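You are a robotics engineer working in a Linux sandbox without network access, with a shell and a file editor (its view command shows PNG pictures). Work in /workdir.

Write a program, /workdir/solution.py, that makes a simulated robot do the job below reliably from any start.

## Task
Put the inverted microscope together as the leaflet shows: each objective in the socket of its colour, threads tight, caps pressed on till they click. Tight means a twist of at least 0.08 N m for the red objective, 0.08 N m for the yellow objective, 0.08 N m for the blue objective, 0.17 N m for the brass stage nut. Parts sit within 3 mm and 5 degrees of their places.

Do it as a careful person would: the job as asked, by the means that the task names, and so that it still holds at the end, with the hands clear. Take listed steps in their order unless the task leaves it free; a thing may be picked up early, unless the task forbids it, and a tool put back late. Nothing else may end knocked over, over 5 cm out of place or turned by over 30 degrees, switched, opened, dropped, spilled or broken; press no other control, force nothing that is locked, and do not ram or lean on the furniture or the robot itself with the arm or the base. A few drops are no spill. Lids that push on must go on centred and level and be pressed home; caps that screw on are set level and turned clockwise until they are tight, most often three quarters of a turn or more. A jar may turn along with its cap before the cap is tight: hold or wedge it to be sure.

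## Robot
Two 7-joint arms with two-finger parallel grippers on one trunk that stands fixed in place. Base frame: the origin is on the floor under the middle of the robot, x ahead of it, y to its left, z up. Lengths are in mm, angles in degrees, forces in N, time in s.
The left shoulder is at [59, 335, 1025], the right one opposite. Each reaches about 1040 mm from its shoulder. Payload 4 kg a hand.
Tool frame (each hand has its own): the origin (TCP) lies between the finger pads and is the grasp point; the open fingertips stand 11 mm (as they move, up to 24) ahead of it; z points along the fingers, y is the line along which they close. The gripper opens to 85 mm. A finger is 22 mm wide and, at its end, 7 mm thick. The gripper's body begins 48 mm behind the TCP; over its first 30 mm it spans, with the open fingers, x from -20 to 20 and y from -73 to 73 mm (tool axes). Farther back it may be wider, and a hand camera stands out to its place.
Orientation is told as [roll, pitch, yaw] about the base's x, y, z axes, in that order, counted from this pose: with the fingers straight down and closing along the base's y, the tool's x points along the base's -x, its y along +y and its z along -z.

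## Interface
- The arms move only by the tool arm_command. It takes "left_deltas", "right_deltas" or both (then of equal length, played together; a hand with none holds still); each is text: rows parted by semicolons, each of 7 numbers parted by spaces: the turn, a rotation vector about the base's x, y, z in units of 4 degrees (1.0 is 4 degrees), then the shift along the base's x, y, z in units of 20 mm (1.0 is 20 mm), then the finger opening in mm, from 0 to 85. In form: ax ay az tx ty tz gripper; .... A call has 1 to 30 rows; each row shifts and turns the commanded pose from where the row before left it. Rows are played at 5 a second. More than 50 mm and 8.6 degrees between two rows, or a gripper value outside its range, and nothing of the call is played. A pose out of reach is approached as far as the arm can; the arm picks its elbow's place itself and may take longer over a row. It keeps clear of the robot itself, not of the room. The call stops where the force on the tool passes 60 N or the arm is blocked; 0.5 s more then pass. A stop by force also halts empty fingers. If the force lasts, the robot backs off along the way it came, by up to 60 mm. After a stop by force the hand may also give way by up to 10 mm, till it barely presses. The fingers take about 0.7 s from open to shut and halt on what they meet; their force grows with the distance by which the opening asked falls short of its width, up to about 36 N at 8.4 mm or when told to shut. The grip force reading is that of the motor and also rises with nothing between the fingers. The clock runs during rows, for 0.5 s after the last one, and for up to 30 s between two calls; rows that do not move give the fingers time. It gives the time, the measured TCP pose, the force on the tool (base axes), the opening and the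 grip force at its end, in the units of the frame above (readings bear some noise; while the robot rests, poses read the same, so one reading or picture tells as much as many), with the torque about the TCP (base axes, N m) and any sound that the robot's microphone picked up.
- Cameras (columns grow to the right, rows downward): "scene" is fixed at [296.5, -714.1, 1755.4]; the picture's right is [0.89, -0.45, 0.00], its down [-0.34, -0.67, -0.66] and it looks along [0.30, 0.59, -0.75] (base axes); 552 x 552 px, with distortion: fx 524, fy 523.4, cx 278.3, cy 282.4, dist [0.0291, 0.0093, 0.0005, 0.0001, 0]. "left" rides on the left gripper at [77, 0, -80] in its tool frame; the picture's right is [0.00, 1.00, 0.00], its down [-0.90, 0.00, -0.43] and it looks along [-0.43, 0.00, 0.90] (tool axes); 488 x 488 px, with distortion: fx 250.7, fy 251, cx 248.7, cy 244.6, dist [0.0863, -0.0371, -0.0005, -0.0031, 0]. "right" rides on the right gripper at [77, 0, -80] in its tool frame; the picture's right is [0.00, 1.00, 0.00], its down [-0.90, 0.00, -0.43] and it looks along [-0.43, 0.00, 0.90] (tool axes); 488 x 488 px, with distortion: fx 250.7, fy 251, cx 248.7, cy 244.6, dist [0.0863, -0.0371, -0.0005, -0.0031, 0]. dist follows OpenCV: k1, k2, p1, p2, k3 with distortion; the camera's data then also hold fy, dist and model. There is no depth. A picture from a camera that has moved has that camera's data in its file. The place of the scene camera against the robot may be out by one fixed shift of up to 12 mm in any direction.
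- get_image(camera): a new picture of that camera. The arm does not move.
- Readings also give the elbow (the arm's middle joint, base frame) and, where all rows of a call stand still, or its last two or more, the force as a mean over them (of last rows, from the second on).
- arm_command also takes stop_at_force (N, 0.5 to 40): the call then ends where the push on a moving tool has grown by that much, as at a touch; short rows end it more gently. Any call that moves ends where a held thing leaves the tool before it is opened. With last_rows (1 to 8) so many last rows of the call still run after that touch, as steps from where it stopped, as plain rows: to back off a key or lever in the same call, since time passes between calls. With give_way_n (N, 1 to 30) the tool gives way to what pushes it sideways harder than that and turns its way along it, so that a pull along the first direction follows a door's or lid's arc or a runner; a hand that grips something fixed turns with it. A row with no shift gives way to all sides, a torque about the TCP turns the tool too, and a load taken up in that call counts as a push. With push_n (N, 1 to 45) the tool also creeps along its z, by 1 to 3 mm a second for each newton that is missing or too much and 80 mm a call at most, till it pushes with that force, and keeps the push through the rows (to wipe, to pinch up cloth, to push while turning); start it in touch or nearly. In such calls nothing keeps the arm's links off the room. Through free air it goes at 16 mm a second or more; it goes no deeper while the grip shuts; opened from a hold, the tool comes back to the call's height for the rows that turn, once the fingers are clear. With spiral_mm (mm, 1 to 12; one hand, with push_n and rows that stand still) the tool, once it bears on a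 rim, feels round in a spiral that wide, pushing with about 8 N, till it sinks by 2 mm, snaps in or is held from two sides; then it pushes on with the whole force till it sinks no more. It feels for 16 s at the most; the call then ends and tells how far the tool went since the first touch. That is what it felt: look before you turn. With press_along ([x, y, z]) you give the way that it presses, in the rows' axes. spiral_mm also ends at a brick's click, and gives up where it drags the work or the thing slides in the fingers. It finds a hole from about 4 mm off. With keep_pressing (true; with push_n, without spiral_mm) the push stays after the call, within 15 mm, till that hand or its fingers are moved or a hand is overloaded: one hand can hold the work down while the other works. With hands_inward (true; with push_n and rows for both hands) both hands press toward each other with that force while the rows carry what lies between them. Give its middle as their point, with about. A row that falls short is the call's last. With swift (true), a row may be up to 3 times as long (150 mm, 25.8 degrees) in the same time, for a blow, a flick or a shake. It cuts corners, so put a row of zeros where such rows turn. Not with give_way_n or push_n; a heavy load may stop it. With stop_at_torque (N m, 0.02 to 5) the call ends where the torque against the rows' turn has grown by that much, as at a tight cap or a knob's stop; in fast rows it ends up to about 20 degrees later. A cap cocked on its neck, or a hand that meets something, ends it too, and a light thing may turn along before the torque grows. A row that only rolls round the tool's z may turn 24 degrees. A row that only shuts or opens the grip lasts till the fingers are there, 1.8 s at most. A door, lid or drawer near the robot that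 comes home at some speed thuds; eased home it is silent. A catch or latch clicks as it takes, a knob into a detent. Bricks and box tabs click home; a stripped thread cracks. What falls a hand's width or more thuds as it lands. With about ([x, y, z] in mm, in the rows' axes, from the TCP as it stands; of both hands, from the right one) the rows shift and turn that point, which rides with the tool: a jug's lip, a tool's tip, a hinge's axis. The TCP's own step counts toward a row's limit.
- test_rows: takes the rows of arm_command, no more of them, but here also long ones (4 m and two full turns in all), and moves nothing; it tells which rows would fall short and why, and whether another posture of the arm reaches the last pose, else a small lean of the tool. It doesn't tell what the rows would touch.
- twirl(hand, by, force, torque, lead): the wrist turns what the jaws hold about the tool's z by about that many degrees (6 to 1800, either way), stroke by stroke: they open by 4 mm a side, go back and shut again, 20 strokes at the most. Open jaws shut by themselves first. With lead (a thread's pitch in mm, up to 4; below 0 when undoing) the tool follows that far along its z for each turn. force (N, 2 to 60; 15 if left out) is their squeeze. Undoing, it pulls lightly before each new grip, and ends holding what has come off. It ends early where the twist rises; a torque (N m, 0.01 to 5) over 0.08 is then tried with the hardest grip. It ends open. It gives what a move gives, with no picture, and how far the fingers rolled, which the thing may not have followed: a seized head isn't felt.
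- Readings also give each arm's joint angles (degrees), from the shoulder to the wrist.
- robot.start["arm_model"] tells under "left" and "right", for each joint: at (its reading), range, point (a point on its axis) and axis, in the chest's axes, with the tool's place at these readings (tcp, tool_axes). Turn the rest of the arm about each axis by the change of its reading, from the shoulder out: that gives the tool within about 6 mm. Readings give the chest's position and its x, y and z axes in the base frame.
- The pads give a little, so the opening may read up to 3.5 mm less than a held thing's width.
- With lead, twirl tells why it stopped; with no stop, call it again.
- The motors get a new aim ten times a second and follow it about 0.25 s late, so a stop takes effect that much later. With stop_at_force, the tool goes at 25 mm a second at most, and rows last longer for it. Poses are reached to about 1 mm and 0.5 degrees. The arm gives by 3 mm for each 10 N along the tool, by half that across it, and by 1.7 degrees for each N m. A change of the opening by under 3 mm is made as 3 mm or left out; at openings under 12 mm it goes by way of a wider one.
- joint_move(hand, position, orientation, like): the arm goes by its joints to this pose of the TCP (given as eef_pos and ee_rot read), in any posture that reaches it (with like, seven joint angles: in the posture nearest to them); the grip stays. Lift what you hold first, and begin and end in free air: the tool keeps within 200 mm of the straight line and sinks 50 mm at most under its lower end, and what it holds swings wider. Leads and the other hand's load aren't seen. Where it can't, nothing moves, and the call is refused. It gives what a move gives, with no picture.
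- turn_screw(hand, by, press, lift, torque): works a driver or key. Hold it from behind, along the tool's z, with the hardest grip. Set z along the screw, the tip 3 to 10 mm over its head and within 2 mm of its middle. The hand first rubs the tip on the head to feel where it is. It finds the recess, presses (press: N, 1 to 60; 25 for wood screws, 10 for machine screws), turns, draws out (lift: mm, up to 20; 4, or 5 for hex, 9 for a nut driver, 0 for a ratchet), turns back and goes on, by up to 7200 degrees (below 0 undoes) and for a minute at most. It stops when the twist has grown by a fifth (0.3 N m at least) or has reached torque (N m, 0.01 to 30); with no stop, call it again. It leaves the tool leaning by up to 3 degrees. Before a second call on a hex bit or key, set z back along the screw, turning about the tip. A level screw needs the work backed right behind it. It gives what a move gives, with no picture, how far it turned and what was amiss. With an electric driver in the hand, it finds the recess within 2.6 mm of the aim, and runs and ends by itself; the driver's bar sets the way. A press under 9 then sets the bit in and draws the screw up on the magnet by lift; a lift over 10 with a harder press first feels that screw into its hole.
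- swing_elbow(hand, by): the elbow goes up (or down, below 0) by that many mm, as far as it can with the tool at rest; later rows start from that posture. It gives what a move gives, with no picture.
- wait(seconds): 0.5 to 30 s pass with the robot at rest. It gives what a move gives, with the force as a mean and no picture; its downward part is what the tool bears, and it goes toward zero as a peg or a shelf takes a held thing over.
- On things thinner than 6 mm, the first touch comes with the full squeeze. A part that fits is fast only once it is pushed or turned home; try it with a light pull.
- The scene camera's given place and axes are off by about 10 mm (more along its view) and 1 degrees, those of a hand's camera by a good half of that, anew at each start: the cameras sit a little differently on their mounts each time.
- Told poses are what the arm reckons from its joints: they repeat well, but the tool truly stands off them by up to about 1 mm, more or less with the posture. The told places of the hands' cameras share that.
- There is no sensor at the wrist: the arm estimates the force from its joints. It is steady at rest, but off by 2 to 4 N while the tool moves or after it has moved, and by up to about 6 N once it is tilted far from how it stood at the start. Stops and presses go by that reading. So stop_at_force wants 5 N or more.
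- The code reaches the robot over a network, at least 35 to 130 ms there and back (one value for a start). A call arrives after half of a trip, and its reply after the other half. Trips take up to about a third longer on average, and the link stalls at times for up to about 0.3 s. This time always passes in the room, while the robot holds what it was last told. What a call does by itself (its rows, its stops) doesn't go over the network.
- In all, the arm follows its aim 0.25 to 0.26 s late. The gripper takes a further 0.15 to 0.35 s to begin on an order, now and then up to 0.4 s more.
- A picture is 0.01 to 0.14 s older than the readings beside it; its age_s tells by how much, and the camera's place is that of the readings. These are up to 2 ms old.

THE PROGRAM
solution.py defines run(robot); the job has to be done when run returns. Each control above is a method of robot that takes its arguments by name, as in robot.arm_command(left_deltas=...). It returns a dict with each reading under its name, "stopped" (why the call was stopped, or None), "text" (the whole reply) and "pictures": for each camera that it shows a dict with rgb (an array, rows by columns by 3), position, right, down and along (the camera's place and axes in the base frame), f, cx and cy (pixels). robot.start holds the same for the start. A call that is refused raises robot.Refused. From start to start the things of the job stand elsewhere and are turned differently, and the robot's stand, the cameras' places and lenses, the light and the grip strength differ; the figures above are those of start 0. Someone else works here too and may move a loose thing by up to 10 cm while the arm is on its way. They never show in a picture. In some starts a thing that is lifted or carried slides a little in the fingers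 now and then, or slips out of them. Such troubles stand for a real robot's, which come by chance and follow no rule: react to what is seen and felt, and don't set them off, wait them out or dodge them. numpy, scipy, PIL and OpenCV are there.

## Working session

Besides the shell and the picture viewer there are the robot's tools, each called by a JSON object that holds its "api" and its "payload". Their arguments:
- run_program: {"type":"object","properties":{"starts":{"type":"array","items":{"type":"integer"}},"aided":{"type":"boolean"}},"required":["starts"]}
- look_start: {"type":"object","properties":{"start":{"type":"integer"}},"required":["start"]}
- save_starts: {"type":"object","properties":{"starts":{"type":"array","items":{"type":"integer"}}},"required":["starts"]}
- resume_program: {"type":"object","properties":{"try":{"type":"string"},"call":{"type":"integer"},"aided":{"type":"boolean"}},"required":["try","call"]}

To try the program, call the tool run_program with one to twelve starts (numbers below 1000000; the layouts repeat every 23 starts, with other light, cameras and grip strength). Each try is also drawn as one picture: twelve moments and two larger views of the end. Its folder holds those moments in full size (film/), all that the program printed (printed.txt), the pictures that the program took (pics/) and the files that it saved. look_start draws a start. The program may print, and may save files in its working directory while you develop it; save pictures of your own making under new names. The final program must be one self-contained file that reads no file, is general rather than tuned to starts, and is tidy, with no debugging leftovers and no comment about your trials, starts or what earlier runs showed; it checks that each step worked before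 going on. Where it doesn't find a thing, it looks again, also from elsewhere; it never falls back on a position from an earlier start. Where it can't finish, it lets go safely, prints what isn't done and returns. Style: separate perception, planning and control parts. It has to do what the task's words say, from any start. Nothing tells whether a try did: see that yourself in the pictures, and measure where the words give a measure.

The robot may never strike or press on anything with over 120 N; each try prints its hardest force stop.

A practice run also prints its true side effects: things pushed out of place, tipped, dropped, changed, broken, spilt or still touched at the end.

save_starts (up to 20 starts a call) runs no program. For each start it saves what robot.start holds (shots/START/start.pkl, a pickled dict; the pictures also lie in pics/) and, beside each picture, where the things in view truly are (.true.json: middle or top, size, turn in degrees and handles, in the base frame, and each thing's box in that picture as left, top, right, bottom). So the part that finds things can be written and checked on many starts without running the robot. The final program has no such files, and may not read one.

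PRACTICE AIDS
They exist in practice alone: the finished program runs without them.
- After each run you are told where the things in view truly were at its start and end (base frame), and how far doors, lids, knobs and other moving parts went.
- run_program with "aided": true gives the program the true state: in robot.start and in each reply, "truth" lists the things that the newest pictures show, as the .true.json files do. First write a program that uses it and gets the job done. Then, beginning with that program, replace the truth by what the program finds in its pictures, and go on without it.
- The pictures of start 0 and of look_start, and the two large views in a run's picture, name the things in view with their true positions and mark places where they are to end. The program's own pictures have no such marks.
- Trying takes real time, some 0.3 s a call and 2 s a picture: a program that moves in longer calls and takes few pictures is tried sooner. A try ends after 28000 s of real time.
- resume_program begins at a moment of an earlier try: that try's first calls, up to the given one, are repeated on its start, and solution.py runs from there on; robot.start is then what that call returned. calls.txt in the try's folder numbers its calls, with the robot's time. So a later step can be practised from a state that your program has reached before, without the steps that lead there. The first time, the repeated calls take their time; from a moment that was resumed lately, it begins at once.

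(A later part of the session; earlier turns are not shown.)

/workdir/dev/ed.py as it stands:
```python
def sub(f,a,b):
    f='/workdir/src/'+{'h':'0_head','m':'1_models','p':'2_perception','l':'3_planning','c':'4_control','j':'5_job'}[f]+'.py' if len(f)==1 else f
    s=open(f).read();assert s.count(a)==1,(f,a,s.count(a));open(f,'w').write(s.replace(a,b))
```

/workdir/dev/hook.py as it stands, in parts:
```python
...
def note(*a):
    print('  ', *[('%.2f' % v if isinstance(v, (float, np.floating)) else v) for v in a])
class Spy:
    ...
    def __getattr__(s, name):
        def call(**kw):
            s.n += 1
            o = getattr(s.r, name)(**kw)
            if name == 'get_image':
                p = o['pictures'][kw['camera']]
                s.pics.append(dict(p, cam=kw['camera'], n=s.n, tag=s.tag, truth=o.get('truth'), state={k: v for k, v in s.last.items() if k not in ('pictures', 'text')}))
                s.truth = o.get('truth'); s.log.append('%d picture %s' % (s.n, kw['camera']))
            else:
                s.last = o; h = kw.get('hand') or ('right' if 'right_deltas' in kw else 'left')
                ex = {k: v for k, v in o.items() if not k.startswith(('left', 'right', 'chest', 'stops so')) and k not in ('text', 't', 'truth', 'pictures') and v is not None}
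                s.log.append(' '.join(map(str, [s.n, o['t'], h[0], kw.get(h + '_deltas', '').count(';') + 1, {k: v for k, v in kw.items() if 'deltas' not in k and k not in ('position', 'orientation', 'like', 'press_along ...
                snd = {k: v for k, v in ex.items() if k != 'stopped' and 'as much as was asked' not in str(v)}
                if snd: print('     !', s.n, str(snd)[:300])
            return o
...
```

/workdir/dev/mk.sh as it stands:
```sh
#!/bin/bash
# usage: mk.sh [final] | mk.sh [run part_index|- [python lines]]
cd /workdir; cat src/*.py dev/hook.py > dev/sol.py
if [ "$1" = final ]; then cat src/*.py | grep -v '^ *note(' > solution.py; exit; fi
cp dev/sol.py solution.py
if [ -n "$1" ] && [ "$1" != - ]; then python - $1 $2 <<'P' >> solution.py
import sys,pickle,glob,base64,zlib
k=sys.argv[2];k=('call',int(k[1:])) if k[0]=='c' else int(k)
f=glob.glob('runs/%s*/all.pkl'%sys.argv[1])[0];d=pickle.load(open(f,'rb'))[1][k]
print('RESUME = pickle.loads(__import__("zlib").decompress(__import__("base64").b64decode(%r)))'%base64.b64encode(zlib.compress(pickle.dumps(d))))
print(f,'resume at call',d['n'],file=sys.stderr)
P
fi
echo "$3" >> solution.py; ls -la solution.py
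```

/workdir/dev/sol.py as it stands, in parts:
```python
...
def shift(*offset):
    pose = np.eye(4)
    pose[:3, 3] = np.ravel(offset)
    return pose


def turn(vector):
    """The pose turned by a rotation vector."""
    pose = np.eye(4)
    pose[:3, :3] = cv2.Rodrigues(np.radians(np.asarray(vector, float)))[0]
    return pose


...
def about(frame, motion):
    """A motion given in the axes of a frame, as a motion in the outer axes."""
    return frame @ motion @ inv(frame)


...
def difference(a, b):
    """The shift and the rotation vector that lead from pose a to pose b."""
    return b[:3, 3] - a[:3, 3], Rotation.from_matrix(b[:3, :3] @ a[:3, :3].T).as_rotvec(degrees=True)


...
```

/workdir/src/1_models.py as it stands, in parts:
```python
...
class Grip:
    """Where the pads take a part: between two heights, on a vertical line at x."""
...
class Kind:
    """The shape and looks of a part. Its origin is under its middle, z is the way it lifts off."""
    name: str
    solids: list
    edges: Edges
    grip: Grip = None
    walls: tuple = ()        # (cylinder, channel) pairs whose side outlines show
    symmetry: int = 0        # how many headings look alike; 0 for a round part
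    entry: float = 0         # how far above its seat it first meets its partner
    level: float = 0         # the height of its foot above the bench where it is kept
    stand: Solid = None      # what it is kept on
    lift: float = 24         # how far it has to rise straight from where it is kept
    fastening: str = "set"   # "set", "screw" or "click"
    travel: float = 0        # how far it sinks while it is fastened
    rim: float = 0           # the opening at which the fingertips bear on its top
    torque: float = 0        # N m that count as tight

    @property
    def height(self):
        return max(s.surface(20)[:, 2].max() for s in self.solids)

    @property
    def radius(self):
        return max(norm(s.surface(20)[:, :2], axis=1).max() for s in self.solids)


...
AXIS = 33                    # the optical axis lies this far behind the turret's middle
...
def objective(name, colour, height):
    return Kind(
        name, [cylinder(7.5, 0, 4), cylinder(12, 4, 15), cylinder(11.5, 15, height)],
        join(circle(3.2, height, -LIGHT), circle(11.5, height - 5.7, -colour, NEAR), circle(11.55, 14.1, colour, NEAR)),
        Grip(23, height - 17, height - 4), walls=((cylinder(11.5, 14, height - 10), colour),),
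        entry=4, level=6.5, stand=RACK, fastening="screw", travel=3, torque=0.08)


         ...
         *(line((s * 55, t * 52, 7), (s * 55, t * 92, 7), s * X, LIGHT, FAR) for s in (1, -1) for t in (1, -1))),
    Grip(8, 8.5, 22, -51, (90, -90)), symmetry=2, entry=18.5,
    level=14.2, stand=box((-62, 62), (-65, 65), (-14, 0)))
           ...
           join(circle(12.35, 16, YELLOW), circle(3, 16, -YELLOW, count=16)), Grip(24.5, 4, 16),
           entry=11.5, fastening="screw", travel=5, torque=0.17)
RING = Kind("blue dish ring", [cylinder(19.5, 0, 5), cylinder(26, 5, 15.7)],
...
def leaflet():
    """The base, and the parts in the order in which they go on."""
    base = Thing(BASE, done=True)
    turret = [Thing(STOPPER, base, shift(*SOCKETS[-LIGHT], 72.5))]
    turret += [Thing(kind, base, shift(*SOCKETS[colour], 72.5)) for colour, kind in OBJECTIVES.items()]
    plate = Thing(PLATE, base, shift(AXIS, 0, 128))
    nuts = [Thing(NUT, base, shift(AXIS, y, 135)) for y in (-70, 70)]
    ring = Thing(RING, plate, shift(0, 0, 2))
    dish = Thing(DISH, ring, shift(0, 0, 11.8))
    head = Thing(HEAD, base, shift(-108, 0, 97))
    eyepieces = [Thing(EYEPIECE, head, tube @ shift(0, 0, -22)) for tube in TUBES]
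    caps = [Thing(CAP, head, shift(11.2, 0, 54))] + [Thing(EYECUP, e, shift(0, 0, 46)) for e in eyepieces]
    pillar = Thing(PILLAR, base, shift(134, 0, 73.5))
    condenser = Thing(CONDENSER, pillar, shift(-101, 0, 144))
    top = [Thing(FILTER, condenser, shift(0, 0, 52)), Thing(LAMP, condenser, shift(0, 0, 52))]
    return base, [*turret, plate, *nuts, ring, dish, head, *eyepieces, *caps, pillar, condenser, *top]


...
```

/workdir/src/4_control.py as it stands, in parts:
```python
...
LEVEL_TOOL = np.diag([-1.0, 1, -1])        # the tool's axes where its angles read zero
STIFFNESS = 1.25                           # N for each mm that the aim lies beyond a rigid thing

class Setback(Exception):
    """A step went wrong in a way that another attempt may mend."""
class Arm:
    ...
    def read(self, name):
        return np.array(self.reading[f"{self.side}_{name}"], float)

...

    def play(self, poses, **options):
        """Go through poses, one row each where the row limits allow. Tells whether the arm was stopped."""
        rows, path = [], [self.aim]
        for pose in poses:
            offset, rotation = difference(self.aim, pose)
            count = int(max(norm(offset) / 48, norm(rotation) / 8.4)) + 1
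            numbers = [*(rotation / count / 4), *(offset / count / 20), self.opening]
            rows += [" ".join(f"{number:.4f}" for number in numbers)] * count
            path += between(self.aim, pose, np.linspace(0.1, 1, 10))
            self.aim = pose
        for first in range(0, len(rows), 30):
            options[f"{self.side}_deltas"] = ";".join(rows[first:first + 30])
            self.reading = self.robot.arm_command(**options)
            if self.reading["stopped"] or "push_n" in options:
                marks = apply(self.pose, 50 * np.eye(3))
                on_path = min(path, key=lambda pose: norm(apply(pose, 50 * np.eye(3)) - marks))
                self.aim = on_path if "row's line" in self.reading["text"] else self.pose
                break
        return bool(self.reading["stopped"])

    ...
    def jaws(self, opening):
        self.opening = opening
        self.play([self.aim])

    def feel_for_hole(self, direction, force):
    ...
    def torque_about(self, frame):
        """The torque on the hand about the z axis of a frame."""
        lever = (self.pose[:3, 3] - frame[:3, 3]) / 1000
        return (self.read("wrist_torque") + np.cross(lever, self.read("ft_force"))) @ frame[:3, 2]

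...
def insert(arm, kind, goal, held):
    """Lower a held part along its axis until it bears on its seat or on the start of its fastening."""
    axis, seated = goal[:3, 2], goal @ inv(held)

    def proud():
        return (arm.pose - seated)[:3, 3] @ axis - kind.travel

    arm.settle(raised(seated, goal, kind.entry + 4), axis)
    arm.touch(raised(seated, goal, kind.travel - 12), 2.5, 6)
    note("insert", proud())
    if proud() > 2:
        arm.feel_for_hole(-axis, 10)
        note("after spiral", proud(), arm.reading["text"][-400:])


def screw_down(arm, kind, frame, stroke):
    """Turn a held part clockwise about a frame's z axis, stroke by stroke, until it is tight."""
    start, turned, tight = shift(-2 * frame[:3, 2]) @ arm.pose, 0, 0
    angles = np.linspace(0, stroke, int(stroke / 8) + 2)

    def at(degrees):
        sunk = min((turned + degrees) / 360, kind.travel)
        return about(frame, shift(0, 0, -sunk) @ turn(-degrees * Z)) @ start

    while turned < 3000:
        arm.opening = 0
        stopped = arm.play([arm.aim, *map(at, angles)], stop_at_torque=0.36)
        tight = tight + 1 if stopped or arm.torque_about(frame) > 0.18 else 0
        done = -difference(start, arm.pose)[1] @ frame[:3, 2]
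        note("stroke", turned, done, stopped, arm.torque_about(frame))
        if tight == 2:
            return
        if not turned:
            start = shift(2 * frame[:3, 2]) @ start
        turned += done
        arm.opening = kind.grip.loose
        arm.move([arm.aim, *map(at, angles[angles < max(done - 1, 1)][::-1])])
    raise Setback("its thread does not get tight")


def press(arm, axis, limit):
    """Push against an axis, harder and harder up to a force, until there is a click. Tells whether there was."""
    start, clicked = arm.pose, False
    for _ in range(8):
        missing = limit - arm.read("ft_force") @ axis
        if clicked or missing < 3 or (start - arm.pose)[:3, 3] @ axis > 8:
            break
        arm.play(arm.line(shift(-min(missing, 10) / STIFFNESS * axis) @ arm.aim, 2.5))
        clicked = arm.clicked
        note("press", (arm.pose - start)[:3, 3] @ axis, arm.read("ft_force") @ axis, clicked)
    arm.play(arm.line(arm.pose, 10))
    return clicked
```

```bash
cd /workdir && sed -n '/^mounts/,/after spiral/p' runs/011_start1/printed.txt | awk '/stroke/{printf "%s/%s ",$3,$5;next} /torque grew/{next} {print}' | cut -c1-260; sed -n '/^\(23[0-5]\|24[12]\|28[0-6]\|29[48]\) /p' runs/011_start1/log.txt | cut -c1-175
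```

```text
mounts [array([ 0.11, -0.14, -1.25, -0.92, -0.64, -0.72]), array([-5.87, -1.85,  5.59,  0.07,  0.31,  0.36])] [651.39  94.57 900.02] 0.6241930682838244
== 0 black socket stopper call 40 t 74.3 real 82
   plan right 10.00 70.01 40.62 0
   close look 1.00 [513.03 223.77 906.5 ] 0.01
   width 22.90 22.50
   held [-1.96 -0.48 -0.44] [ 0.32 -0.1  -0.11] 0.66
   in hand 0.35 [ 0.17  0.01 -0.21] [-0.   0.1 -0. ] [ 0.04 -0.01  0.19] [ 0.   -0.04  0.  ] 0.38
   parent nudged [ 0.48 -0.08  0.  ] [ 0.  0. -0.]
   insert -0.02
   off [0.12 0.74 1.29] [ 0.35 -0.1  -0.07]
   press -0.10 9.60 False
   press -0.40 17.30 False
     ! 59 {'heard': 'snap'}
   press -1.30 19.80 True
   inspect 0.40 [ 0.14  1.51 -0.  ] [-0. -0. -0.]
   TRUTH [618.0, 94.0, 982.0] [973.0, 992.0] tilt 0 yaw -115.0 mine [618.48  95.32 982.02] 972.5
== 1 red objective call 63 t 140.3 real 127
   plan left 10.00 -50.00 90.72 110
   close look 1.00 [505.06 323.12 906.5 ] 0.01
   width 22.40 23
   held [0.05 0.32 0.34] [-0.12  0.1   0.09] 0.97
   in hand 0.37 [ 0.17  0.02 -0.12] [0.   0.04 0.  ] [-0.34  0.02 -0.13] [ 0.   -0.46  0.  ] 1.00
   parent nudged [0.09 0.02 0.  ] [-0.  0.  0.]
   insert -0.52
   off [0.05 0.27 2.5 ] [ 0.3  -0.19  0.04]
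110.28/-0.14 110.60/-0.05 110.02/-0.01 110.22/-0.07 110.20/0.05 110.00/-0.02 110.38/-0.01 110.32/-0.03 110.10/-0.01 110.00/0.11 4.78/-0.10 7.20/-0.18    inspect 1.00 [-0.22 -0.13 -0.  ] [-0. -0.  0.]
   TRUTH [651.0, 127.0, 989.0] [973.0, 1005.0] tilt 0 yaw 61.0 mine [650.88 127.47 988.92] 972.5
== 2 yellow objective call 106 t 266.1 real 230
   plan left 10.00 -9.99 0.63 80
   close look 1.00 [509.36 273.15 906.5 ] 0.01
   width 22.40 23
   held [ 0.23 -0.04 -0.94] [-0.05  0.    0.29] 0.99
   in hand 0.33 [ 0.52  0.   -0.54] [0.   0.12 0.  ] [-0.45  0.01  0.04] [-0.  -0.8 -0. ] 1.00
   parent nudged [ 0.34 -0.07  0.  ] [ 0.  0. -0.]
   insert -0.72
   off [0.22 0.03 2.28] [ 0.    0.   -0.11]
80.20/-0.07 80.18/-0.12 80.12/-0.07 80.02/-0.08 80.32/-0.05 80.20/-0.02 80.18/-0.08 80.40/-0.03 80.00/-0.19 80.02/-0.11 80.20/-0.11 80.17/-0.03 80.12/-0.08 42.20/-0.10 79.60/0.11 6.08/-0.06 23.00/-0.21    inspect 1.00 [-0.18 -0.17 -0.  ] [0. 0. 0.]
   TRUTH [684.0, 95.0, 993.0] [973.0, 1014.0] tilt 0 yaw -70.0 mine [684.56  94.69 993.42] 972.5
== 3 blue objective call 154 t 408.4 real 355
   plan left 10.00 0.01 10.61 110
   close look 1.00 [501.07 372.79 906.5 ] 0.01
   width 22.90 23
   held [-0.29  0.2  -0.13] [0.05 0.1  0.29] 1.00
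   in hand 0.52 [ 0.3   0.05 -0.46] [ 0.01 -0.07  0.  ] [-0.12 -0.13  0.23] [-0.02 -0.29 -0.  ] 0.90
   parent nudged [ 0.14  0.01 -0.  ] [-0.  0.  0.]
   insert -0.82
   off [-0.15 -0.21  2.18] [0.2  0.04 0.12]
110.18/-0.02 110.10/-0.16 110.30/-0.01 110.18/-0.05 110.20/-0.17 110.12/-0.10 110.22/-0.16 109.88/-0.05 110.02/-0.13 109.72/0.09 109.48/-0.11 10.50/-0.10 109.77/0.01 8.38/-0.17 23.80/-0.06    inspect 1.00 [ 0.09 -0.12 -0.  ] [ 0. -0.  0.]
   TRUTH [652.0, 61.0, 997.0] [973.0, 1021.0] tilt 0 yaw -72.0 mine [651.99  61.47 996.92] 972.5
== 4 stage plate call 201 t 551.1 real 476
   plan left 10.00 -82.86 -89.38 0
   close look 0.94 [641.43 332.28 914.2 ] 7.01
   width 9.90 8
   held [0.36 0.59 0.5 ] [-0.14 -0.1   0.26] 0.97
   in hand 3.28 [ 0.02  0.09 -0.6 ] [-0.03 -0.03  0.04] [-0.03 -0.01  2.38] [-0.01 -0.11 -0.04] 0.74
   parent nudged [ 0.05 -0.    0.  ] [ 0. -0.  0.]
   insert -2.25
   off [-0.06 -0.18 -1.83] [ 0.02 -0.47 -0.05]
   inspect 0.83 [-0.27  0.31  0.  ] [-0.   -0.   -0.11]
   TRUTH [683.0, 96.0, 1039.0] [1028.0, 1050.0] tilt 0 yaw -89.0 mine [ 684.15   95.24 1039.03] 1028.0
== 5 brass stage nut call 216 t 574.1 real 497
   plan left 20.00 19.99 20.61 90
   close look 1.00 [526.06 535.43 900.  ] -0.01
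   width 24.70 24.50
   held [-0.31  0.29 -0.18] [-0.    0.2   0.01] 0.98
   in hand 1.79 [-0.03 -0.01  0.04] [0.   0.05 0.  ] [0.85 0.01 0.12] [-0.   -0.39 -0.  ] 0.59
   parent nudged [0.18 0.15 0.  ] [-0.    0.    0.04]
   insert 2.29
     ! 231 {'the left tool went since the first touch': [0.5, 0.0, -0.5], 'stopped in row 2 (left hand)': 'it sank and bears again, or is held from two sides; the commanded pose is now the measured one'}
   after spiral 1.79 -3.0, 85.0, 8.8]
230 601.0 l 10 {'stop_at_force': 6} [680.7,23.2,1072.5] [0.1,20.6,-159.4] F [0.2,0.1,0.9] T [-0.05,0.07,0.12] w 24.7 29.0 q [33,48,0,31,16,87,-52] {'stopped': "stopped in row 
231 609.0 l 2 {'push_n': 10,'spiral_mm': 4} [681.2,23.2,1072.0] [-0.2,19.9,-159.7] F [0.6,0.5,-0.6] T [-0.05,-0.02,0.11] w 24.4 28.9 q [33,49,0,29,15,89,-51] {'stopped': 'stop
232 612.4 l 14 {'stop_at_torque': 0.36} [683.5,29.0,1071.7] [0.0,20.2,110.2] F [-1.1,-1.2,4.8] T [0.21,0.14,-0.17] w 24.4 28.9 q [11,49,-27,31,7,86,42] 
233 616.6 l 14  [680.9,23.2,1070.9] [-0.2,20.1,-159.5] F [-0.1,0.4,0.6] T [0.01,-0.03,0.03] w 33.5 0.1 q [34,48,2,30,14,89,-51] 
234 620.7 l 14 {'stop_at_torque': 0.36} [683.8,29.2,1070.7] [0.0,19.8,110.2] F [-1.4,-0.8,1.0] T [0.03,0.14,-0.12] w 23.9 28.3 q [12,49,-25,31,6,86,43] 
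235 624.3 l 14  [681.1,22.8,1071.0] [-0.3,19.9,-159.9] F [0.8,-0.6,-0.1] T [0.15,0.09,-0.05] w 33.5 0.1 q [34,48,3,29,12,89,-51] 
241 648.0 l 14  [681.3,23.1,1070.8] [-0.2,20.2,-159.6] F [0.9,0.3,0.8] T [-0.07,0.14,-0.02] w 33.5 0.1 q [34,48,3,30,13,88,-51] 
242 649.2 l 14 {'stop_at_torque': 0.36} [681.4,23.4,1070.9] [0.2,19.8,-159.5] F [-0.6,-0.6,-0.6] T [0.14,-0.18,0.02] w 23.9 29.3 q [33,48,3,30,13,88,-51] {'stopped': 'stopped 
280 792.7 l 14 {'stop_at_torque': 0.36} [683.7,28.7,1067.1] [0.1,20.2,110.7] F [-1.7,-2.3,1.8] T [0.01,0.09,-0.01] w 24.4 29.2 q [13,48,-20,33,1,85,44] 
281 796.3 l 14  [681.3,23.2,1067.3] [-0.1,19.8,-159.7] F [0.2,0.6,-0.2] T [0.0,-0.01,-0.09] w 33.5 0.1 q [35,48,8,31,8,87,-50] 
282 798.1 l 14 {'stop_at_torque': 0.36} [681.6,23.7,1067.4] [-0.1,20.0,-161.2] F [1.3,-0.6,0.5] T [0.09,0.02,0.13] w 24.4 28.1 q [35,48,8,32,8,86,-48] {'stopped': 'stopped in 
283 799.7 l 3  [680.1,23.3,1066.5] [-0.1,19.9,-159.8] F [-0.3,-0.5,1.0] T [0.07,-0.03,0.02] w 33.5 0.1 q [35,48,9,32,8,87,-50] 
284 804.9 l 14 {'stop_at_torque': 0.36} [683.5,29.2,1067.1] [0.1,19.9,110.8] F [-2.4,-1.0,1.9] T [-0.17,0.31,0.02] w 23.9 28.9 q [13,48,-19,33,1,85,44] 
285 808.7 l 14  [680.3,22.9,1067.0] [-0.4,20.0,-159.7] F [-0.6,0.7,-0.1] T [0.06,-0.01,0.0] w 33.5 0.0 q [35,48,9,31,8,88,-50] 
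286 814.2 l 14 {'stop_at_torque': 0.36} [683.4,29.5,1067.1] [0.0,19.9,110.4] F [-1.9,-0.9,1.8] T [-0.04,0.13,0.04] w 23.9 28.4 q [13,48,-19,33,0,85,44] 
294 846.3 l 14 {'stop_at_torque': 0.36} [681.9,27.9,1067.0] [-0.2,20.1,139.0] F [-0.3,-0.5,1.3] T [0.11,0.0,-0.35] w 23.9 28.7 q [19,41,-10,46,1,73,14] {'stopped': 'stopped in
298 860.5 l 14 {'stop_at_torque': 0.36} [681.3,23.7,1066.6] [-0.3,19.9,-164.2] F [0.2,-0.2,1.9] T [0.04,0.04,0.0] w 24.4 28.6 q [35,47,9,34,7,85,-45] {'stopped': 'stopped in r
```

```bash
cd /workdir
python - <<'E'
import sys;sys.path.insert(0,'dev')
from ed import sub
s=open('src/4_control.py').read()
a=s.index('def screw_down');b=s.index('def press')
s=s[:a]+'''def screw_down(arm, kind, frame, stroke):
    """Turn a held part clockwise about a frame's z axis, stroke by stroke, until it is tight.

    The torque reading is rough, so the thread counts as tight only once it has stopped several
    strokes in a row at their start.
    """
    start, turned, refusals = arm.pose, 0, 0

    def arc(first, last):
        return [about(frame, shift(0, 0, -min((turned + a) / 360 * PITCH, kind.travel)) @ turn(-a * Z)) @ start
                for a in np.linspace(first, last, int(abs(last - first) / 8.3) + 2)[1:]]

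    while turned < 360 * (kind.travel / PITCH + 3):
        bearing_down = shift(-2 * frame[:3, 2] * (turned == 0))
        stopped = arm.play([bearing_down @ pose for pose in arc(0, stroke)], stop_at_torque=TIGHT)
        done = max(-difference(start, arm.pose)[1] @ frame[:3, 2], 0.1)
        refusals = (refusals + 1 if done < 40 else 1) if stopped else 0
        note("stroke", turned, done, stopped, arm.torque_about(frame))
        if refusals >= (3 if turned > 330 * kind.travel / PITCH else 6):
            return
        turned += done
        arm.regrip(arc(done, 0), kind.grip.loose)
    raise Setback("its thread does not get tight")


'''+s[b:]
open('src/4_control.py','w').write(s)
sub('c','''STIFFNESS =''','''PITCH = 1                                  # of all threads
TIGHT = 0.23                               # N m; a good margin over the tightest that is asked for
STIFFNESS =''')
sub('c','''    def play(self, poses, **options):
        """Go through poses, one row each where the row limits allow. Tells whether the arm was stopped."""
        rows, path = [], [self.aim]
        for pose in poses:
''','''    def play(self, steps, **options):
        """Go through steps, each a pose or an opening of the jaws. Tells whether the arm was stopped."""
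        rows, path = [], [self.aim]
        for step in steps:
            pose, self.opening = (self.aim, step) if np.isscalar(step) else (step, self.opening)
''')
sub('c','''        self.opening = opening
        self.play([self.aim])
''','''        self.play([opening])

    def regrip(self, poses, opening):
        if self.play([opening, *poses, poses[-1], 0]):
            raise Setback(f"the {self.side} arm was stopped: {self.reading['stopped']}")
''')
sub('m','''    torque: float = 0        # N m that count as tight
''','')
sub('m',', travel=3, torque=0.08',', travel=3');sub('m','travel=5, torque=0.17','travel=6')
sub('m','shift(AXIS, y, 135)','shift(AXIS, y, 135.7)')
sub('m','Grip(8, 8.5','Grip(9.5, 8.5')
sub('c','''note("after spiral", proud(), arm.reading["text"][-400:])''','''note("after spiral", proud())''')
sub('dev/hook.py',"and 'as much as was asked' not in str(v)}","and 'as much as was asked' not in str(v) and 'torque grew' not in str(v)}")
E
dev/mk.sh - - "press_all();SKIP=(0,1,2,3,5,6)"
```

```text
-rw-r--r-- 1 agent agent 63060 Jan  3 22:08 solution.py
```

{"api": "run_program", "payload": {"starts": [1,2,0], "aided": true}}

```text
start 1: the program ran to its end; ended at 211 s after 98 calls; force stops 0; side effects: none; picture: runs/012_start1/film.png
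truly, at the start (base frame, mm): stage plate middle [641.0, 333.0, 925.0], turned -83.0 degrees; blue dish ring middle [716.0, 532.0, 908.0], turned -118.0 degrees; pink culture dish middle [777.0, 430.0, 906.0], turned -116.0 degrees; binocular head middle [541.0, -64.0, 941.0], turned -71.0 degrees; eyepiece middle [587.0, -219.0, 926.0], turned -67.0 degrees; eyepiece middle [651.0, -292.0, 926.0], turned -88.0 degrees; lamp pillar middle [795.0, -86.0, 994.0], turned -59.0 degrees; condenser middle [670.0, -207.0, 928.0], turned -92.0 degrees; green filter middle [589.0, -276.0, 906.0], turned -92.0 degrees; red objective middle [505.0, 323.0, 923.0], turned -86.0 degrees; yellow objective middle [509.0, 273.0, 927.0], turned -86.0 degrees; blue objective middle [501.0, 373.0, 931.0], turned -86.0 degrees; black socket stopper middle [512.0, 224.0, 916.0], turned -86.0 degrees; brass stage nut middle [526.0, 535.0, 908.0], turned -106.0 degrees; brass stage nut middle [485.0, 490.0, 908.0], turned -87.0 degrees; grey eyecup middle [535.0, -277.0, 908.0], turned -105.0 degrees
truly, at the end (base frame, mm): stage plate middle [685.0, 96.0, 1039.0], turned -89.0 degrees; blue dish ring middle [685.0, 97.0, 1039.0], turned -162.0 degrees; pink culture dish middle [685.0, 97.0, 1049.0], turned -135.0 degrees; binocular head middle [539.0, -63.0, 941.0], turned -74.0 degrees; eyepiece middle [587.0, -219.0, 926.0], turned -67.0 degrees; eyepiece middle [651.0, -292.0, 926.0], turned -88.0 degrees; lamp pillar middle [795.0, -86.0, 994.0], turned -59.0 degrees; condenser middle [670.0, -207.0, 928.0], turned -92.0 degrees; green filter middle [589.0, -276.0, 906.0], turned -92.0 degrees; red objective middle [505.0, 323.0, 923.0], turned -86.0 degrees; yellow objective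 middle [509.0, 273.0, 927.0], turned -86.0 degrees; blue objective middle [501.0, 373.0, 931.0], turned -86.0 degrees; black socket stopper middle [512.0, 224.0, 916.0], turned -86.0 degrees; brass stage nut middle [526.0, 535.0, 908.0], turned -106.0 degrees; brass stage nut middle [485.0, 490.0, 908.0], turned -87.0 degrees; grey eyecup middle [535.0, -277.0, 908.0], turned -105.0 degrees
0.39])] [651.42  94.56 900.01] 0.6104584305052655
== 4 stage plate call 40 t 74.6 real 104
   plan left 10.00 -82.85 -89.39 0
   close look 0.88 [641.03 332.29 914.2 ] 7.25
   width 9.90 9.50
   held [ 0.15  0.87 -0.26] [-0.25 -0.3   0.31] 0.94
   in hand 2.50 [ 0.04  0.11 -0.43] [-0.02 -0.02  0.04] [ 0.15 -0.06  1.76] [ 0.   -0.03 -0.06] 0.74
   parent nudged [0.06 0.   0.  ] [-0. -0.  0.]
   insert -1.61
   off [ 0.01 -0.4  -1.18] [-0.06 -0.48  0.03]
   inspect 0.87 [-0.1  -0.25  0.  ] [-0.   -0.   -0.21]
   TRUTH [684.0, 95.0, 1039.0] [1028.0, 1050.0] tilt 0 yaw -89.0 mine [ 684.37   94.66 1039.01] 1028.0
== 7 blue dish ring call 56 t 126.3 real 144
   plan left 10.00 20.00 -19.60 0
   close look 1.00 [716.64 532.12 900.  ] 0.01
   width 51.50 52
   held [ 0.62 -0.69  0.19] [ 0.12 -0.1  -0.11] 0.85
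   in hand 0.42 [ 0.12  0.02 -0.03] [-0.    0.22 -0.  ] [ 0.4 -0.  -0.8] [ 0.   -0.29  0.  ] 0.70
   parent nudged [ 0.01 -0.11  0.  ] [-0.    0.    0.01]
   insert 5.79
     ! 69 {'the left tool went since the first touch': [1.5, 2.3, -1.4]}
   after spiral -0.81
   press 0.00 17.20 False
   press 0.00 20.90 False
   off [ 1.63  2.86 -0.7 ] [ 0.02 -0.22 -3.28]
   inspect 1.00 [ 1.18  1.78 -0.  ] [-0.   -0.    0.02]
   TRUTH [685.0, 97.0, 1039.0] [1031.0, 1047.0] tilt 0 yaw -162.0 mine [ 685.52   96.31 1037.86] 1030.0
== 8 pink culture dish call 75 t 171.2 real 203
   plan left 10.00 -0.01 -19.58 0
   close look 0.88 [777.38 429.71 900.  ] -0.02
   width 35.90 36
   held [-0.08  0.54 -0.76] [-0.45  0.2   0.31] 0.96
   in hand 0.57 [ 0.75  0.02 -0.73] [-0.    0.88 -0.  ] [-0.11 -0.01  0.59] [ 0.   -0.12  0.  ] 0.88
   parent nudged [-0.01 -0.   -0.  ] [ 0. -0.  0.]
   insert 1.29
   off [-0.21  0.01  1.3 ] [ 0.12 -0.25  0.37]
   inspect 0.69 [-1.1   0.09 -0.  ] [ 0.  0. -0.]
   TRUTH [685.0, 97.0, 1049.0] [1043.0, 1056.0] tilt 0 yaw -135.0 mine [ 684.41   96.44 1048.31] 1041.8
== 9 binocular head call 94 t 201.0 real 231
   plan left 10.00 -71.46 -89.39 0
   close look 0.74 [554.42 -60.02 900.  ] 18.78
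run
    Job(robot).assemble()
  File "solution.py", line 1217, in assemble
    self.install(part)
  File "solution.py", line 1277, in install
    _install(job, part)
  File "solution.py", line 1200, in install
    held, view = self.pick(arm, part, pick)
  File "solution.py", line 1131, in pick
    raise Setback("the fingers met something on the way down")
<run_path>.Setback: the fingers met something on the way down

END t 210.5 real 238 cpu 44 calls 98 pics 32

start 2: the program ran to its end; ended at 369 s after 196 calls; force stops 0; side effects: inv eyecup0 is still touched; picture: runs/012_start2/film.png
truly, at the start (base frame, mm): stage plate middle [574.0, 444.0, 925.0], turned -82.0 degrees; blue dish ring middle [603.0, 638.0, 908.0], turned -88.0 degrees; pink culture dish middle [709.0, 521.0, 906.0], turned -100.0 degrees; binocular head middle [549.0, -11.0, 941.0], turned -72.0 degrees; eyepiece middle [653.0, -101.0, 926.0], turned -98.0 degrees; eyepiece middle [619.0, -161.0, 926.0], turned -79.0 degrees; lamp pillar middle [733.0, 44.0, 994.0], turned -84.0 degrees; condenser middle [740.0, -66.0, 928.0], turned -86.0 degrees; green filter middle [642.0, -227.0, 906.0], turned -107.0 degrees; red objective middle [474.0, 427.0, 923.0], turned -79.0 degrees; yellow objective middle [483.0, 378.0, 927.0], turned -79.0 degrees; blue objective middle [464.0, 476.0, 931.0], turned -79.0 degrees; black socket stopper middle [492.0, 329.0, 916.0], turned -79.0 degrees; brass stage nut middle [475.0, 630.0, 908.0], turned -67.0 degrees; brass stage nut middle [514.0, 594.0, 908.0], turned -81.0 degrees; grey eyecup middle [554.0, -164.0, 908.0], turned -88.0 degrees
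truly, at the end (base frame, mm): stage plate middle [666.0, 216.0, 1039.0], turned 101.0 degrees; blue dish ring middle [665.0, 215.0, 1039.0], turned -127.0 degrees; pink culture dish middle [665.0, 215.0, 1049.0], turned -120.0 degrees; binocular head middle [512.0, 186.0, 1037.0], turned -79.0 degrees; eyepiece middle [483.0, 149.0, 1071.0], turned -79.0 degrees; eyepiece middle [471.0, 210.0, 1071.0], turned -62.0 degrees; lamp pillar middle [733.0, 44.0, 994.0], turned -84.0 degrees; condenser middle [740.0, -66.0, 928.0], turned -86.0 degrees; green filter middle [642.0, -227.0, 906.0], turned -107.0 degrees; red objective middle [474.0, 427.0, 923.0], turned -79.0 degrees; yellow objective middle [483.0, 378.0, 927.0], turned -79.0 degrees; blue objective middle [464.0, 476.0, 931.0], turned -79.0 degrees; black socket stopper middle [492.0, 329.0, 916.0], turned -79.0 degrees; brass stage nut middle [514.0, 594.0, 908.0], turned -81.0 degrees; grey eyecup middle [554.0, -163.0, 908.0], turned -86.0 degrees; grey eyecup middle [687.0, -285.0, 908.0], turned -75.0 degrees
1  0.04 -0.49] [ 0.01 -0.58  0.  ] 0.91
   parent nudged [-0.01  0.02 -0.  ] [-0.  0. -0.]
   insert -0.68
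   press -0.11 13.29 False
   press -0.33 23.22 False
   off [ 0.89  0.89 -0.33] [ 0.13 -0.15  0.3 ]
   inspect 1.00 [-0.36  0.67 -0.2 ] [ 0.01  0.   -0.01]
   TRUTH [472.0, 211.0, 1071.0] [1038.0, 1103.0] tilt 40 yaw -64.0 mine [ 472.3   210.35 1071.09] 1051.3
== 11 eyepiece call 139 t 266.1 real 295
   plan right 10.00 20.01 52.75 0
   close look 1.00 [ 653.15 -101.89  900.  ] 0.00
   width 30.70 30.50
   held [-0.57  0.72  0.15] [-0.12  0.    0.1 ] 1.00
   in hand 0.64 [ 0.11  0.   -0.5 ] [ 0.  -0.3  0. ] [ 0.41  0.08 -0.71] [0.02 0.08 0.  ] 1.00
   parent nudged [ 0.05 -0.    0.  ] [ 0.    0.   -0.01]
   insert -0.43
   press -0.51 13.32 False
   press -0.88 23.95 False
   off [ 1.05  0.48 -0.76] [ 0.15 -0.29  0.26]
   inspect 1.00 [ 0.19 -0.38  0.1 ] [ 0.    0.   -0.01]
   TRUTH [484.0, 150.0, 1071.0] [1041.0, 1100.0] tilt 40 yaw -79.0 mine [ 484.13  148.3  1071.38] 1051.6
== 12 red cap call 157 t 295.9 real 327
   plan left 10.00 -39.98 -19.48 0
   close look 0.97 [590.87 -97.65 900.  ] 0.02
   width 29.40 30.40
   held [1.15 0.33 0.25] [ 0.   -0.1  -0.02] 1.00
   in hand 0.78 [-0.12  0.04 -0.09] [-0.   -0.55  0.  ] [-0.31 -0.05 -0.04] [ 0.   0.5 -0. ] 0.55
   parent nudged [0.02 0.   0.  ] [0. 0. 0.]
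   insert 2.71
     ! 171 {'the left tool went since the first touch': [-1.7, 0.9, 0.2], 'stopped in row 2 (left hand)': 'it sank and bears again, or is held from two sides; the commanded pose is now the measured one'}
   after spiral -4.49
   off [-0.57  0.73 -1.39] [-0.54 -1.18 -0.09]
   press -0.50 10.50 False
   press -0.80 22.10 False
   press -3.30 21.80 False
   press -6.00 23.20 False
   press -0.30 11.10 False
   press -0.40 22.80 False
     ! 185 {'heard': 'snap'}
   press -1.60 33.30 True
   inspect 0.20 [1.72 0.36 0.  ] [-0.  0.  0.]
== 13 grey eyecup call 190 t 355.7 real 399
   plan right 10.00 20.00 52.74 0
   close look 1.00 [ 553.28 -164.37  900.  ] -0.01
   width 16.70 35
.py", line 1222, in run
    Job(robot).assemble()
  File "solution.py", line 1217, in assemble
    self.install(part)
  File "solution.py", line 1277, in install
    _install(job, part)
  File "solution.py", line 1200, in install
    held, view = self.pick(arm, part, pick)
  File "solution.py", line 1135, in pick
    raise Setback("the fingers did not close on it")
<run_path>.Setback: the fingers did not close on it

END t 369.0 real 409 cpu 70 calls 196 pics 50

start 0: the program ran to its end; ended at 123 s after 48 calls; force stops 0; side effects: inv yellow on the floor; picture: runs/012_start0/film.png
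truly, at the start (base frame, mm): stage plate middle [681.0, 239.0, 925.0], turned -106.0 degrees; blue dish ring middle [758.0, 406.0, 908.0], turned -99.0 degrees; pink culture dish middle [802.0, 294.0, 906.0], turned -91.0 degrees; binocular head middle [535.0, -158.0, 941.0], turned -87.0 degrees; eyepiece middle [586.0, -276.0, 926.0], turned -67.0 degrees; eyepiece middle [591.0, -340.0, 926.0], turned -80.0 degrees; lamp pillar middle [734.0, -197.0, 994.0], turned -87.0 degrees; condenser middle [663.0, -305.0, 928.0], turned -88.0 degrees; green filter middle [500.0, -455.0, 906.0], turned -124.0 degrees; red objective middle [571.0, 271.0, 923.0], turned -95.0 degrees; yellow objective middle [567.0, 222.0, 927.0], turned -95.0 degrees; blue objective middle [576.0, 321.0, 931.0], turned -95.0 degrees; black socket stopper middle [562.0, 172.0, 916.0], turned -95.0 degrees; brass stage nut middle [581.0, 376.0, 908.0], turned -99.0 degrees; brass stage nut middle [679.0, 421.0, 908.0], turned -106.0 degrees; grey eyecup middle [512.0, -371.0, 908.0], turned -91.0 degrees
truly, at the end (base frame, mm): stage plate middle [669.0, 208.0, 925.0], turned -175.0 degrees; blue dish ring middle [758.0, 406.0, 908.0], turned -99.0 degrees; pink culture dish middle [802.0, 294.0, 906.0], turned -91.0 degrees; binocular head middle [535.0, -158.0, 941.0], turned -87.0 degrees; eyepiece middle [586.0, -276.0, 926.0], turned -67.0 degrees; eyepiece middle [591.0, -340.0, 926.0], turned -80.0 degrees; lamp pillar middle [734.0, -197.0, 994.0], turned -87.0 degrees; condenser middle [663.0, -305.0, 928.0], turned -88.0 degrees; green filter middle [500.0, -455.0, 906.0], turned -124.0 degrees; yellow objective middle [357.0, 319.0, 26.0], turned -130.0 degrees; brass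 stage nut middle [679.0, 421.0, 908.0], turned -106.0 degrees; grey eyecup middle [512.0, -371.0, 908.0], turned -91.0 degrees; grey eyecup middle [448.0, -349.0, 908.0], turned -104.0 degrees; red port cap middle [485.0, -284.0, 907.0], turned -90.0 degrees; lamp house middle [614.0, -431.0, 923.0], turned -94.0 degrees; stage rest middle [682.0, 241.0, 907.0], turned -104.0 degrees
 1.00 [646.22   3.6  911.1 ] -9.50
   spot 1.00 [647.77   0.58 914.14] -9.33
   spot 0.98 [656.5   -2.04 917.87] -9.06
   spot 1.00 [657.79 -10.73 914.65] -9.11
   spot 1.00 [653.62   4.63 916.01] -9.27
   spot 0.99 [650.71  -2.87 902.8 ] -9.33
   spot 1.00 [651.3   -1.74 901.58] -9.40
   spot 0.99 [650.53  -0.95 901.09] -9.36
   spot 0.97 [651.64  -1.56 902.33] -9.13
   spot 1.00 [653.07  -2.72 903.23] -9.06
   spot 0.99 [651.83  -1.4  903.63] -9.23
   found brass stage nut 1.00 [677.55 420.21 900.  ] -0.00
   found blue dish ring 1.00 [756.82 405.77 900.  ] 0.02
   found eyepiece 1.00 [ 591.7  -340.52  900.  ] 0.01
   found eyepiece 1.00 [ 586.78 -276.04  900.  ] 0.01
   found grey eyecup 1.00 [ 513.16 -371.46  900.  ] -0.01
   found condenser 1.00 [ 664.35 -304.88  900.  ] 0.00
   found green filter 1.00 [ 500.34 -455.1   900.  ] -0.01
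   found grey eyecup 0.99 [ 448.99 -349.2   900.  ] -0.00
   found pink culture dish 0.99 [800.89 294.03 900.  ] -0.02
   found red cap 0.97 [ 485.7  -283.85  900.  ] 0.02
   found stage plate 0.96 [679.66 238.44 914.2 ] 164.11
   found binocular head 0.92 [ 550.57 -156.64  900.  ] 2.65
   found lamp house 0.91 [ 615.21 -430.49  900.  ] -0.07
   found blue objective 0.88 [574.88 320.8  906.5 ] 0.01
   found yellow objective 0.87 [565.74 221.38 906.5 ] 0.01
   found lamp pillar 0.81 [ 731.55 -111.3   904.  ] 64.29
   found brass stage nut 0.95 [579.74 375.91 900.  ] -0.01
   found red objective 0.85 [570.41 270.88 906.5 ] 0.01
   found black socket stopper 0.70 [903.02 408.69 906.5 ] 0.00
mounts [array([ 2.07, -0.26,  3.1 ,  0.37, -0.21, -0.15]), array([ 8.9 ,  3.2 , 16.27,  0.5 , -0.38, -0.25])] [652.83  -3.25 899.96] -9.143764131204328
== 4 stage plate call 40 t 75.0 real 124
   plan left 25.00 74.11 -99.14 0
   close look 0.92 [680.58 238.52 914.2 ] 164.39
   width 10.10 9.50
   held [-0.18  0.72  0.13] [-0.26 -0.2   0.13] 0.97
     ! 48 {'heard': 'thud', 'stopped in row 29 (left hand)': 'the held thing left the tool; the commanded pose is now the measured one'}
arry
    self.travel(arm, within_reach(arm.side, raised(over, goal, 20)), part, held)
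  File "solution.py", line 1028, in travel
    arm.move(poses)
  File "solution.py", line 896, in move
    raise Setback(f"the {self.side} arm was stopped: {self.reading['stopped']}")
<run_path>.Setback: the left arm was stopped: stopped in row 29 (left hand): the held thing left the tool; the commanded pose is now the measured one

END t 122.7 real 157 cpu 55 calls 48 pics 21
```

View /workdir/runs/012_start0/film.png

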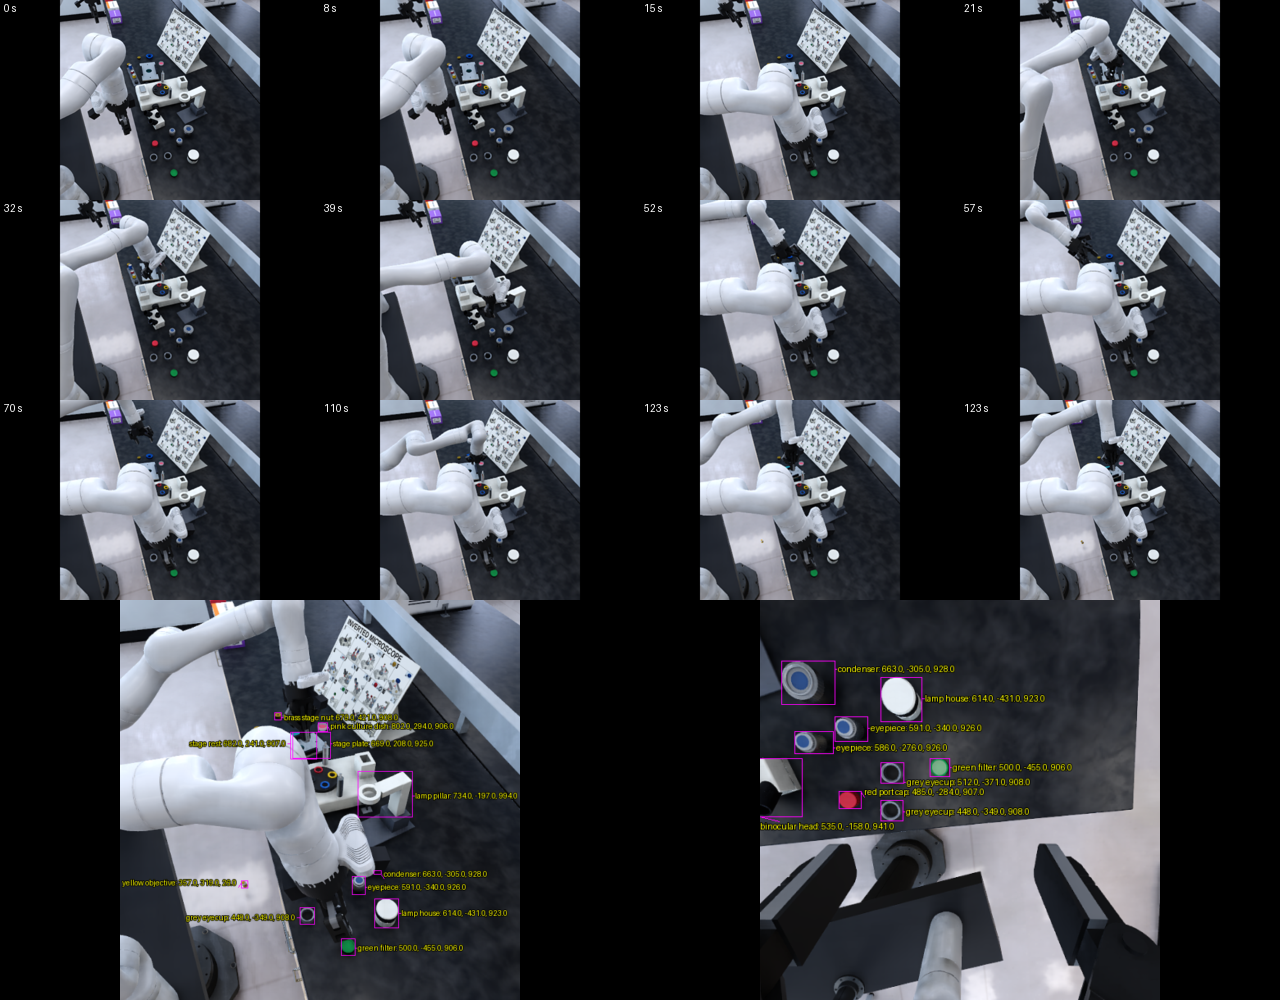

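```bash
cd /workdir && tail -7 runs/012_start0/log.txt | cut -c1-170; sed -n '/^== 4/,/^== 10/p' runs/012_start2/printed.txt | cut -c1-140; tail -3 runs/012_start1/log.txt | cut -c1-170;  tail -2 runs/012_start2/log.txt | cut -c1-170
```

```text
42 picture left
43 111.4 l 4  [728.3,218.8,973.4] [-0.2,24.7,-105.6] F [0.6,0.0,-1.6] T [-0.06,-0.14,0.05] w 25.7 0.0 q [25,59,22,27,5,93,-87] 
44 113.2 l 6 {'stop_at_force': 8} [728.2,218.9,949.4] [-0.2,24.7,-105.6] F [1.3,0.1,0.1] T [-0.14,0.03,-0.02] w 25.7 0.0 q [25,59,22,32,5,89,-88] 
45 114.3 l 1  [727.9,219.2,949.6] [-0.2,25.2,-105.6] F [1.0,-0.1,0.0] T [0.01,0.11,0.08] w 10.1 35.9 q [26,59,22,32,5,89,-88] 
46 picture left
47 115.8 l 4  [729.0,218.4,972.9] [0.3,25.1,-105.4] F [1.1,0.2,-6.3] T [-0.15,-0.24,0.08] w 10.1 35.9 q [25,59,22,28,5,92,-88] 
48 122.7 l 30  [626.0,44.4,1112.1] [7.2,16.4,107.0] F [-0.7,-0.3,1.0] T [0.07,-0.02,-0.03] w 0.0 28.7 q [15,48,-13,24,-7,103,48] {'stopped': 'stopped in row 29 (left hand
== 4 stage plate call 40 t 75.0 real 122
   plan left 10.00 97.96 -78.96 0
   close look 1.00 [574.59 444.69 914.2 ] 7.81
   width 9.90 9.50
   held [0.4 1.5 1.4] [-0.1 -0.  -0. ] 0.99
   in hand 3.00 [ 0.06  0.09 -0.2 ] [-0.03 -0.15 -0.04] [-0.06 -0.09  2.3 ] [-0.   -0.33  0.05] 0.83
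   parent nudged [-0.    0.01  0.  ] [-0. -0.  0.]
   insert -2.30
   off [-0.2  -0.35 -1.79] [ 0.14 -0.57  0.12]
   inspect 0.93 [-0.08 -0.03  0.  ] [-0.   -0.   -0.07]
   TRUTH [666.0, 216.0, 1039.0] [1028.0, 1050.0] tilt 0 yaw 101.0 mine [ 665.71  215.76 1039.06] 1028.1
== 7 blue dish ring call 59 t 137.0 real 169
   plan left 10.00 30.02 -9.03 0
   close look 1.00 [604.3  638.07 900.  ] 0.04
   width 52.10 52
   held [ 0.62  0.4  -0.12] [ 0.09 -0.1   0.06] 1.00
   in hand 0.13 [-0.13  0.03  0.06] [-0.01 -0.19 -0.  ] [-0.28 -0.01  0.18] [ 0.   -0.32  0.  ] 1.00
   parent nudged [ 0.01 -0.04  0.  ] [0. 0. 0.]
   insert 1.14
   press -0.20 12.00 False
   press -1.60 20.60 False
   off [ 0.28 -0.74 -0.41] [-0.01 -0.7   0.18]
   inspect 1.00 [ 0.19 -0.74 -0.  ] [-0.   -0.    0.01]
   TRUTH [665.0, 215.0, 1039.0] [1031.0, 1047.0] tilt 0 yaw -127.0 mine [ 665.91  214.98 1037.91] 1030.1
== 8 pink culture dish call 78 t 167.0 real 202
   plan left 10.00 10.00 -9.01 0
   close look 0.79 [710.14 520.52 900.  ] -0.00
   width 36.00 36
   held [ 1.2   0.08 -0.23] [ 0.12  0.2  -0.09] 0.96
   in hand 0.17 [0.12 0.04 0.24] [-0.01  0.7   0.  ] [-0.34  0.01  0.34] [-0.    0.05  0.  ] 0.90
   parent nudged [-0.01 -0.02 -0.  ] [ 0. -0.  0.]
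   insert 1.34
   off [0.28 0.44 1.35] [ 0.18 -0.12 -0.18]
   inspect 0.71 [-0.46  0.11 -0.  ] [ 0.  0. -0.]
   TRUTH [665.0, 215.0, 1049.0] [1043.0, 1056.0] tilt 0 yaw -120.0 mine [ 665.45  215.07 1048.36] 1041.9
== 9 binocular head call 93 t 191.7 real 226
   plan left 10.00 -73.21 -78.96 0
   close look 0.81 [563.6   -7.27 900.  ] 17.62
   width 56.40 56
   held [-0.75  0.56  0.65] [0.06 0.1  0.21] 0.72
   in hand 0.41 [-0.47 -0.    0.07] [-0.01 -0.01  0.03] [-0.37  0.02  0.14] [-0.01 -0.07  0.02] 0.73
   parent nudged [-0.17  0.1  -0.  ] [-0. -0. -0.]
   insert -1.04
   press -0.10 7.30 False
   press -1.10 18.70 False
   press -2.50 25.40 False
   off [-0.28 -1.17 -4.05] [0.29 0.07 0.02]
   inspect 0.81 [-0.77 -0.63 -0.  ] [ 0.    0.   -0.95]
   TRUTH [512.0, 187.0, 1037.0] [996.0, 1077.0] tilt 0 yaw -80.0 mine [ 526.51  188.17 1037.51] 997.0
== 10 eyepiece call 115 t 224.5 real 258
96 picture left
97 207.0 l 4  [553.6,-57.8,995.3] [-0.1,9.9,108.7] F [0.5,-0.1,1.3] T [-0.05,0.2,0.03] w 72.0 0.0 q [31,40,-7,57,0,73,34] 
98 210.5 l 13 {'stop_at_force': 8} [554.3,-59.0,948.9] [-0.1,9.9,108.7] F [0.7,-0.4,-0.5] T [0.11,0.07,-0.14] w 72.0 0.0 q [31,42,-7,63,0,66,34] {'stopped': "stopped in r
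195 367.4 r 7 {'stop_at_force': 8} [550.0,-164.8,927.6] [-0.1,10.1,-159.7] F [0.4,0.0,0.4] T [0.04,0.13,0.12] w 51.5 0.0 q [18,27,0,94,0,48,2] 
196 369.0 r 1  [550.0,-164.6,928.1] [-0.1,10.2,-159.7] F [0.7,0.0,1.6] T [0.02,0.17,0.15] w 16.7 36.7 q [18,27,0,94,0,48,2] 
```

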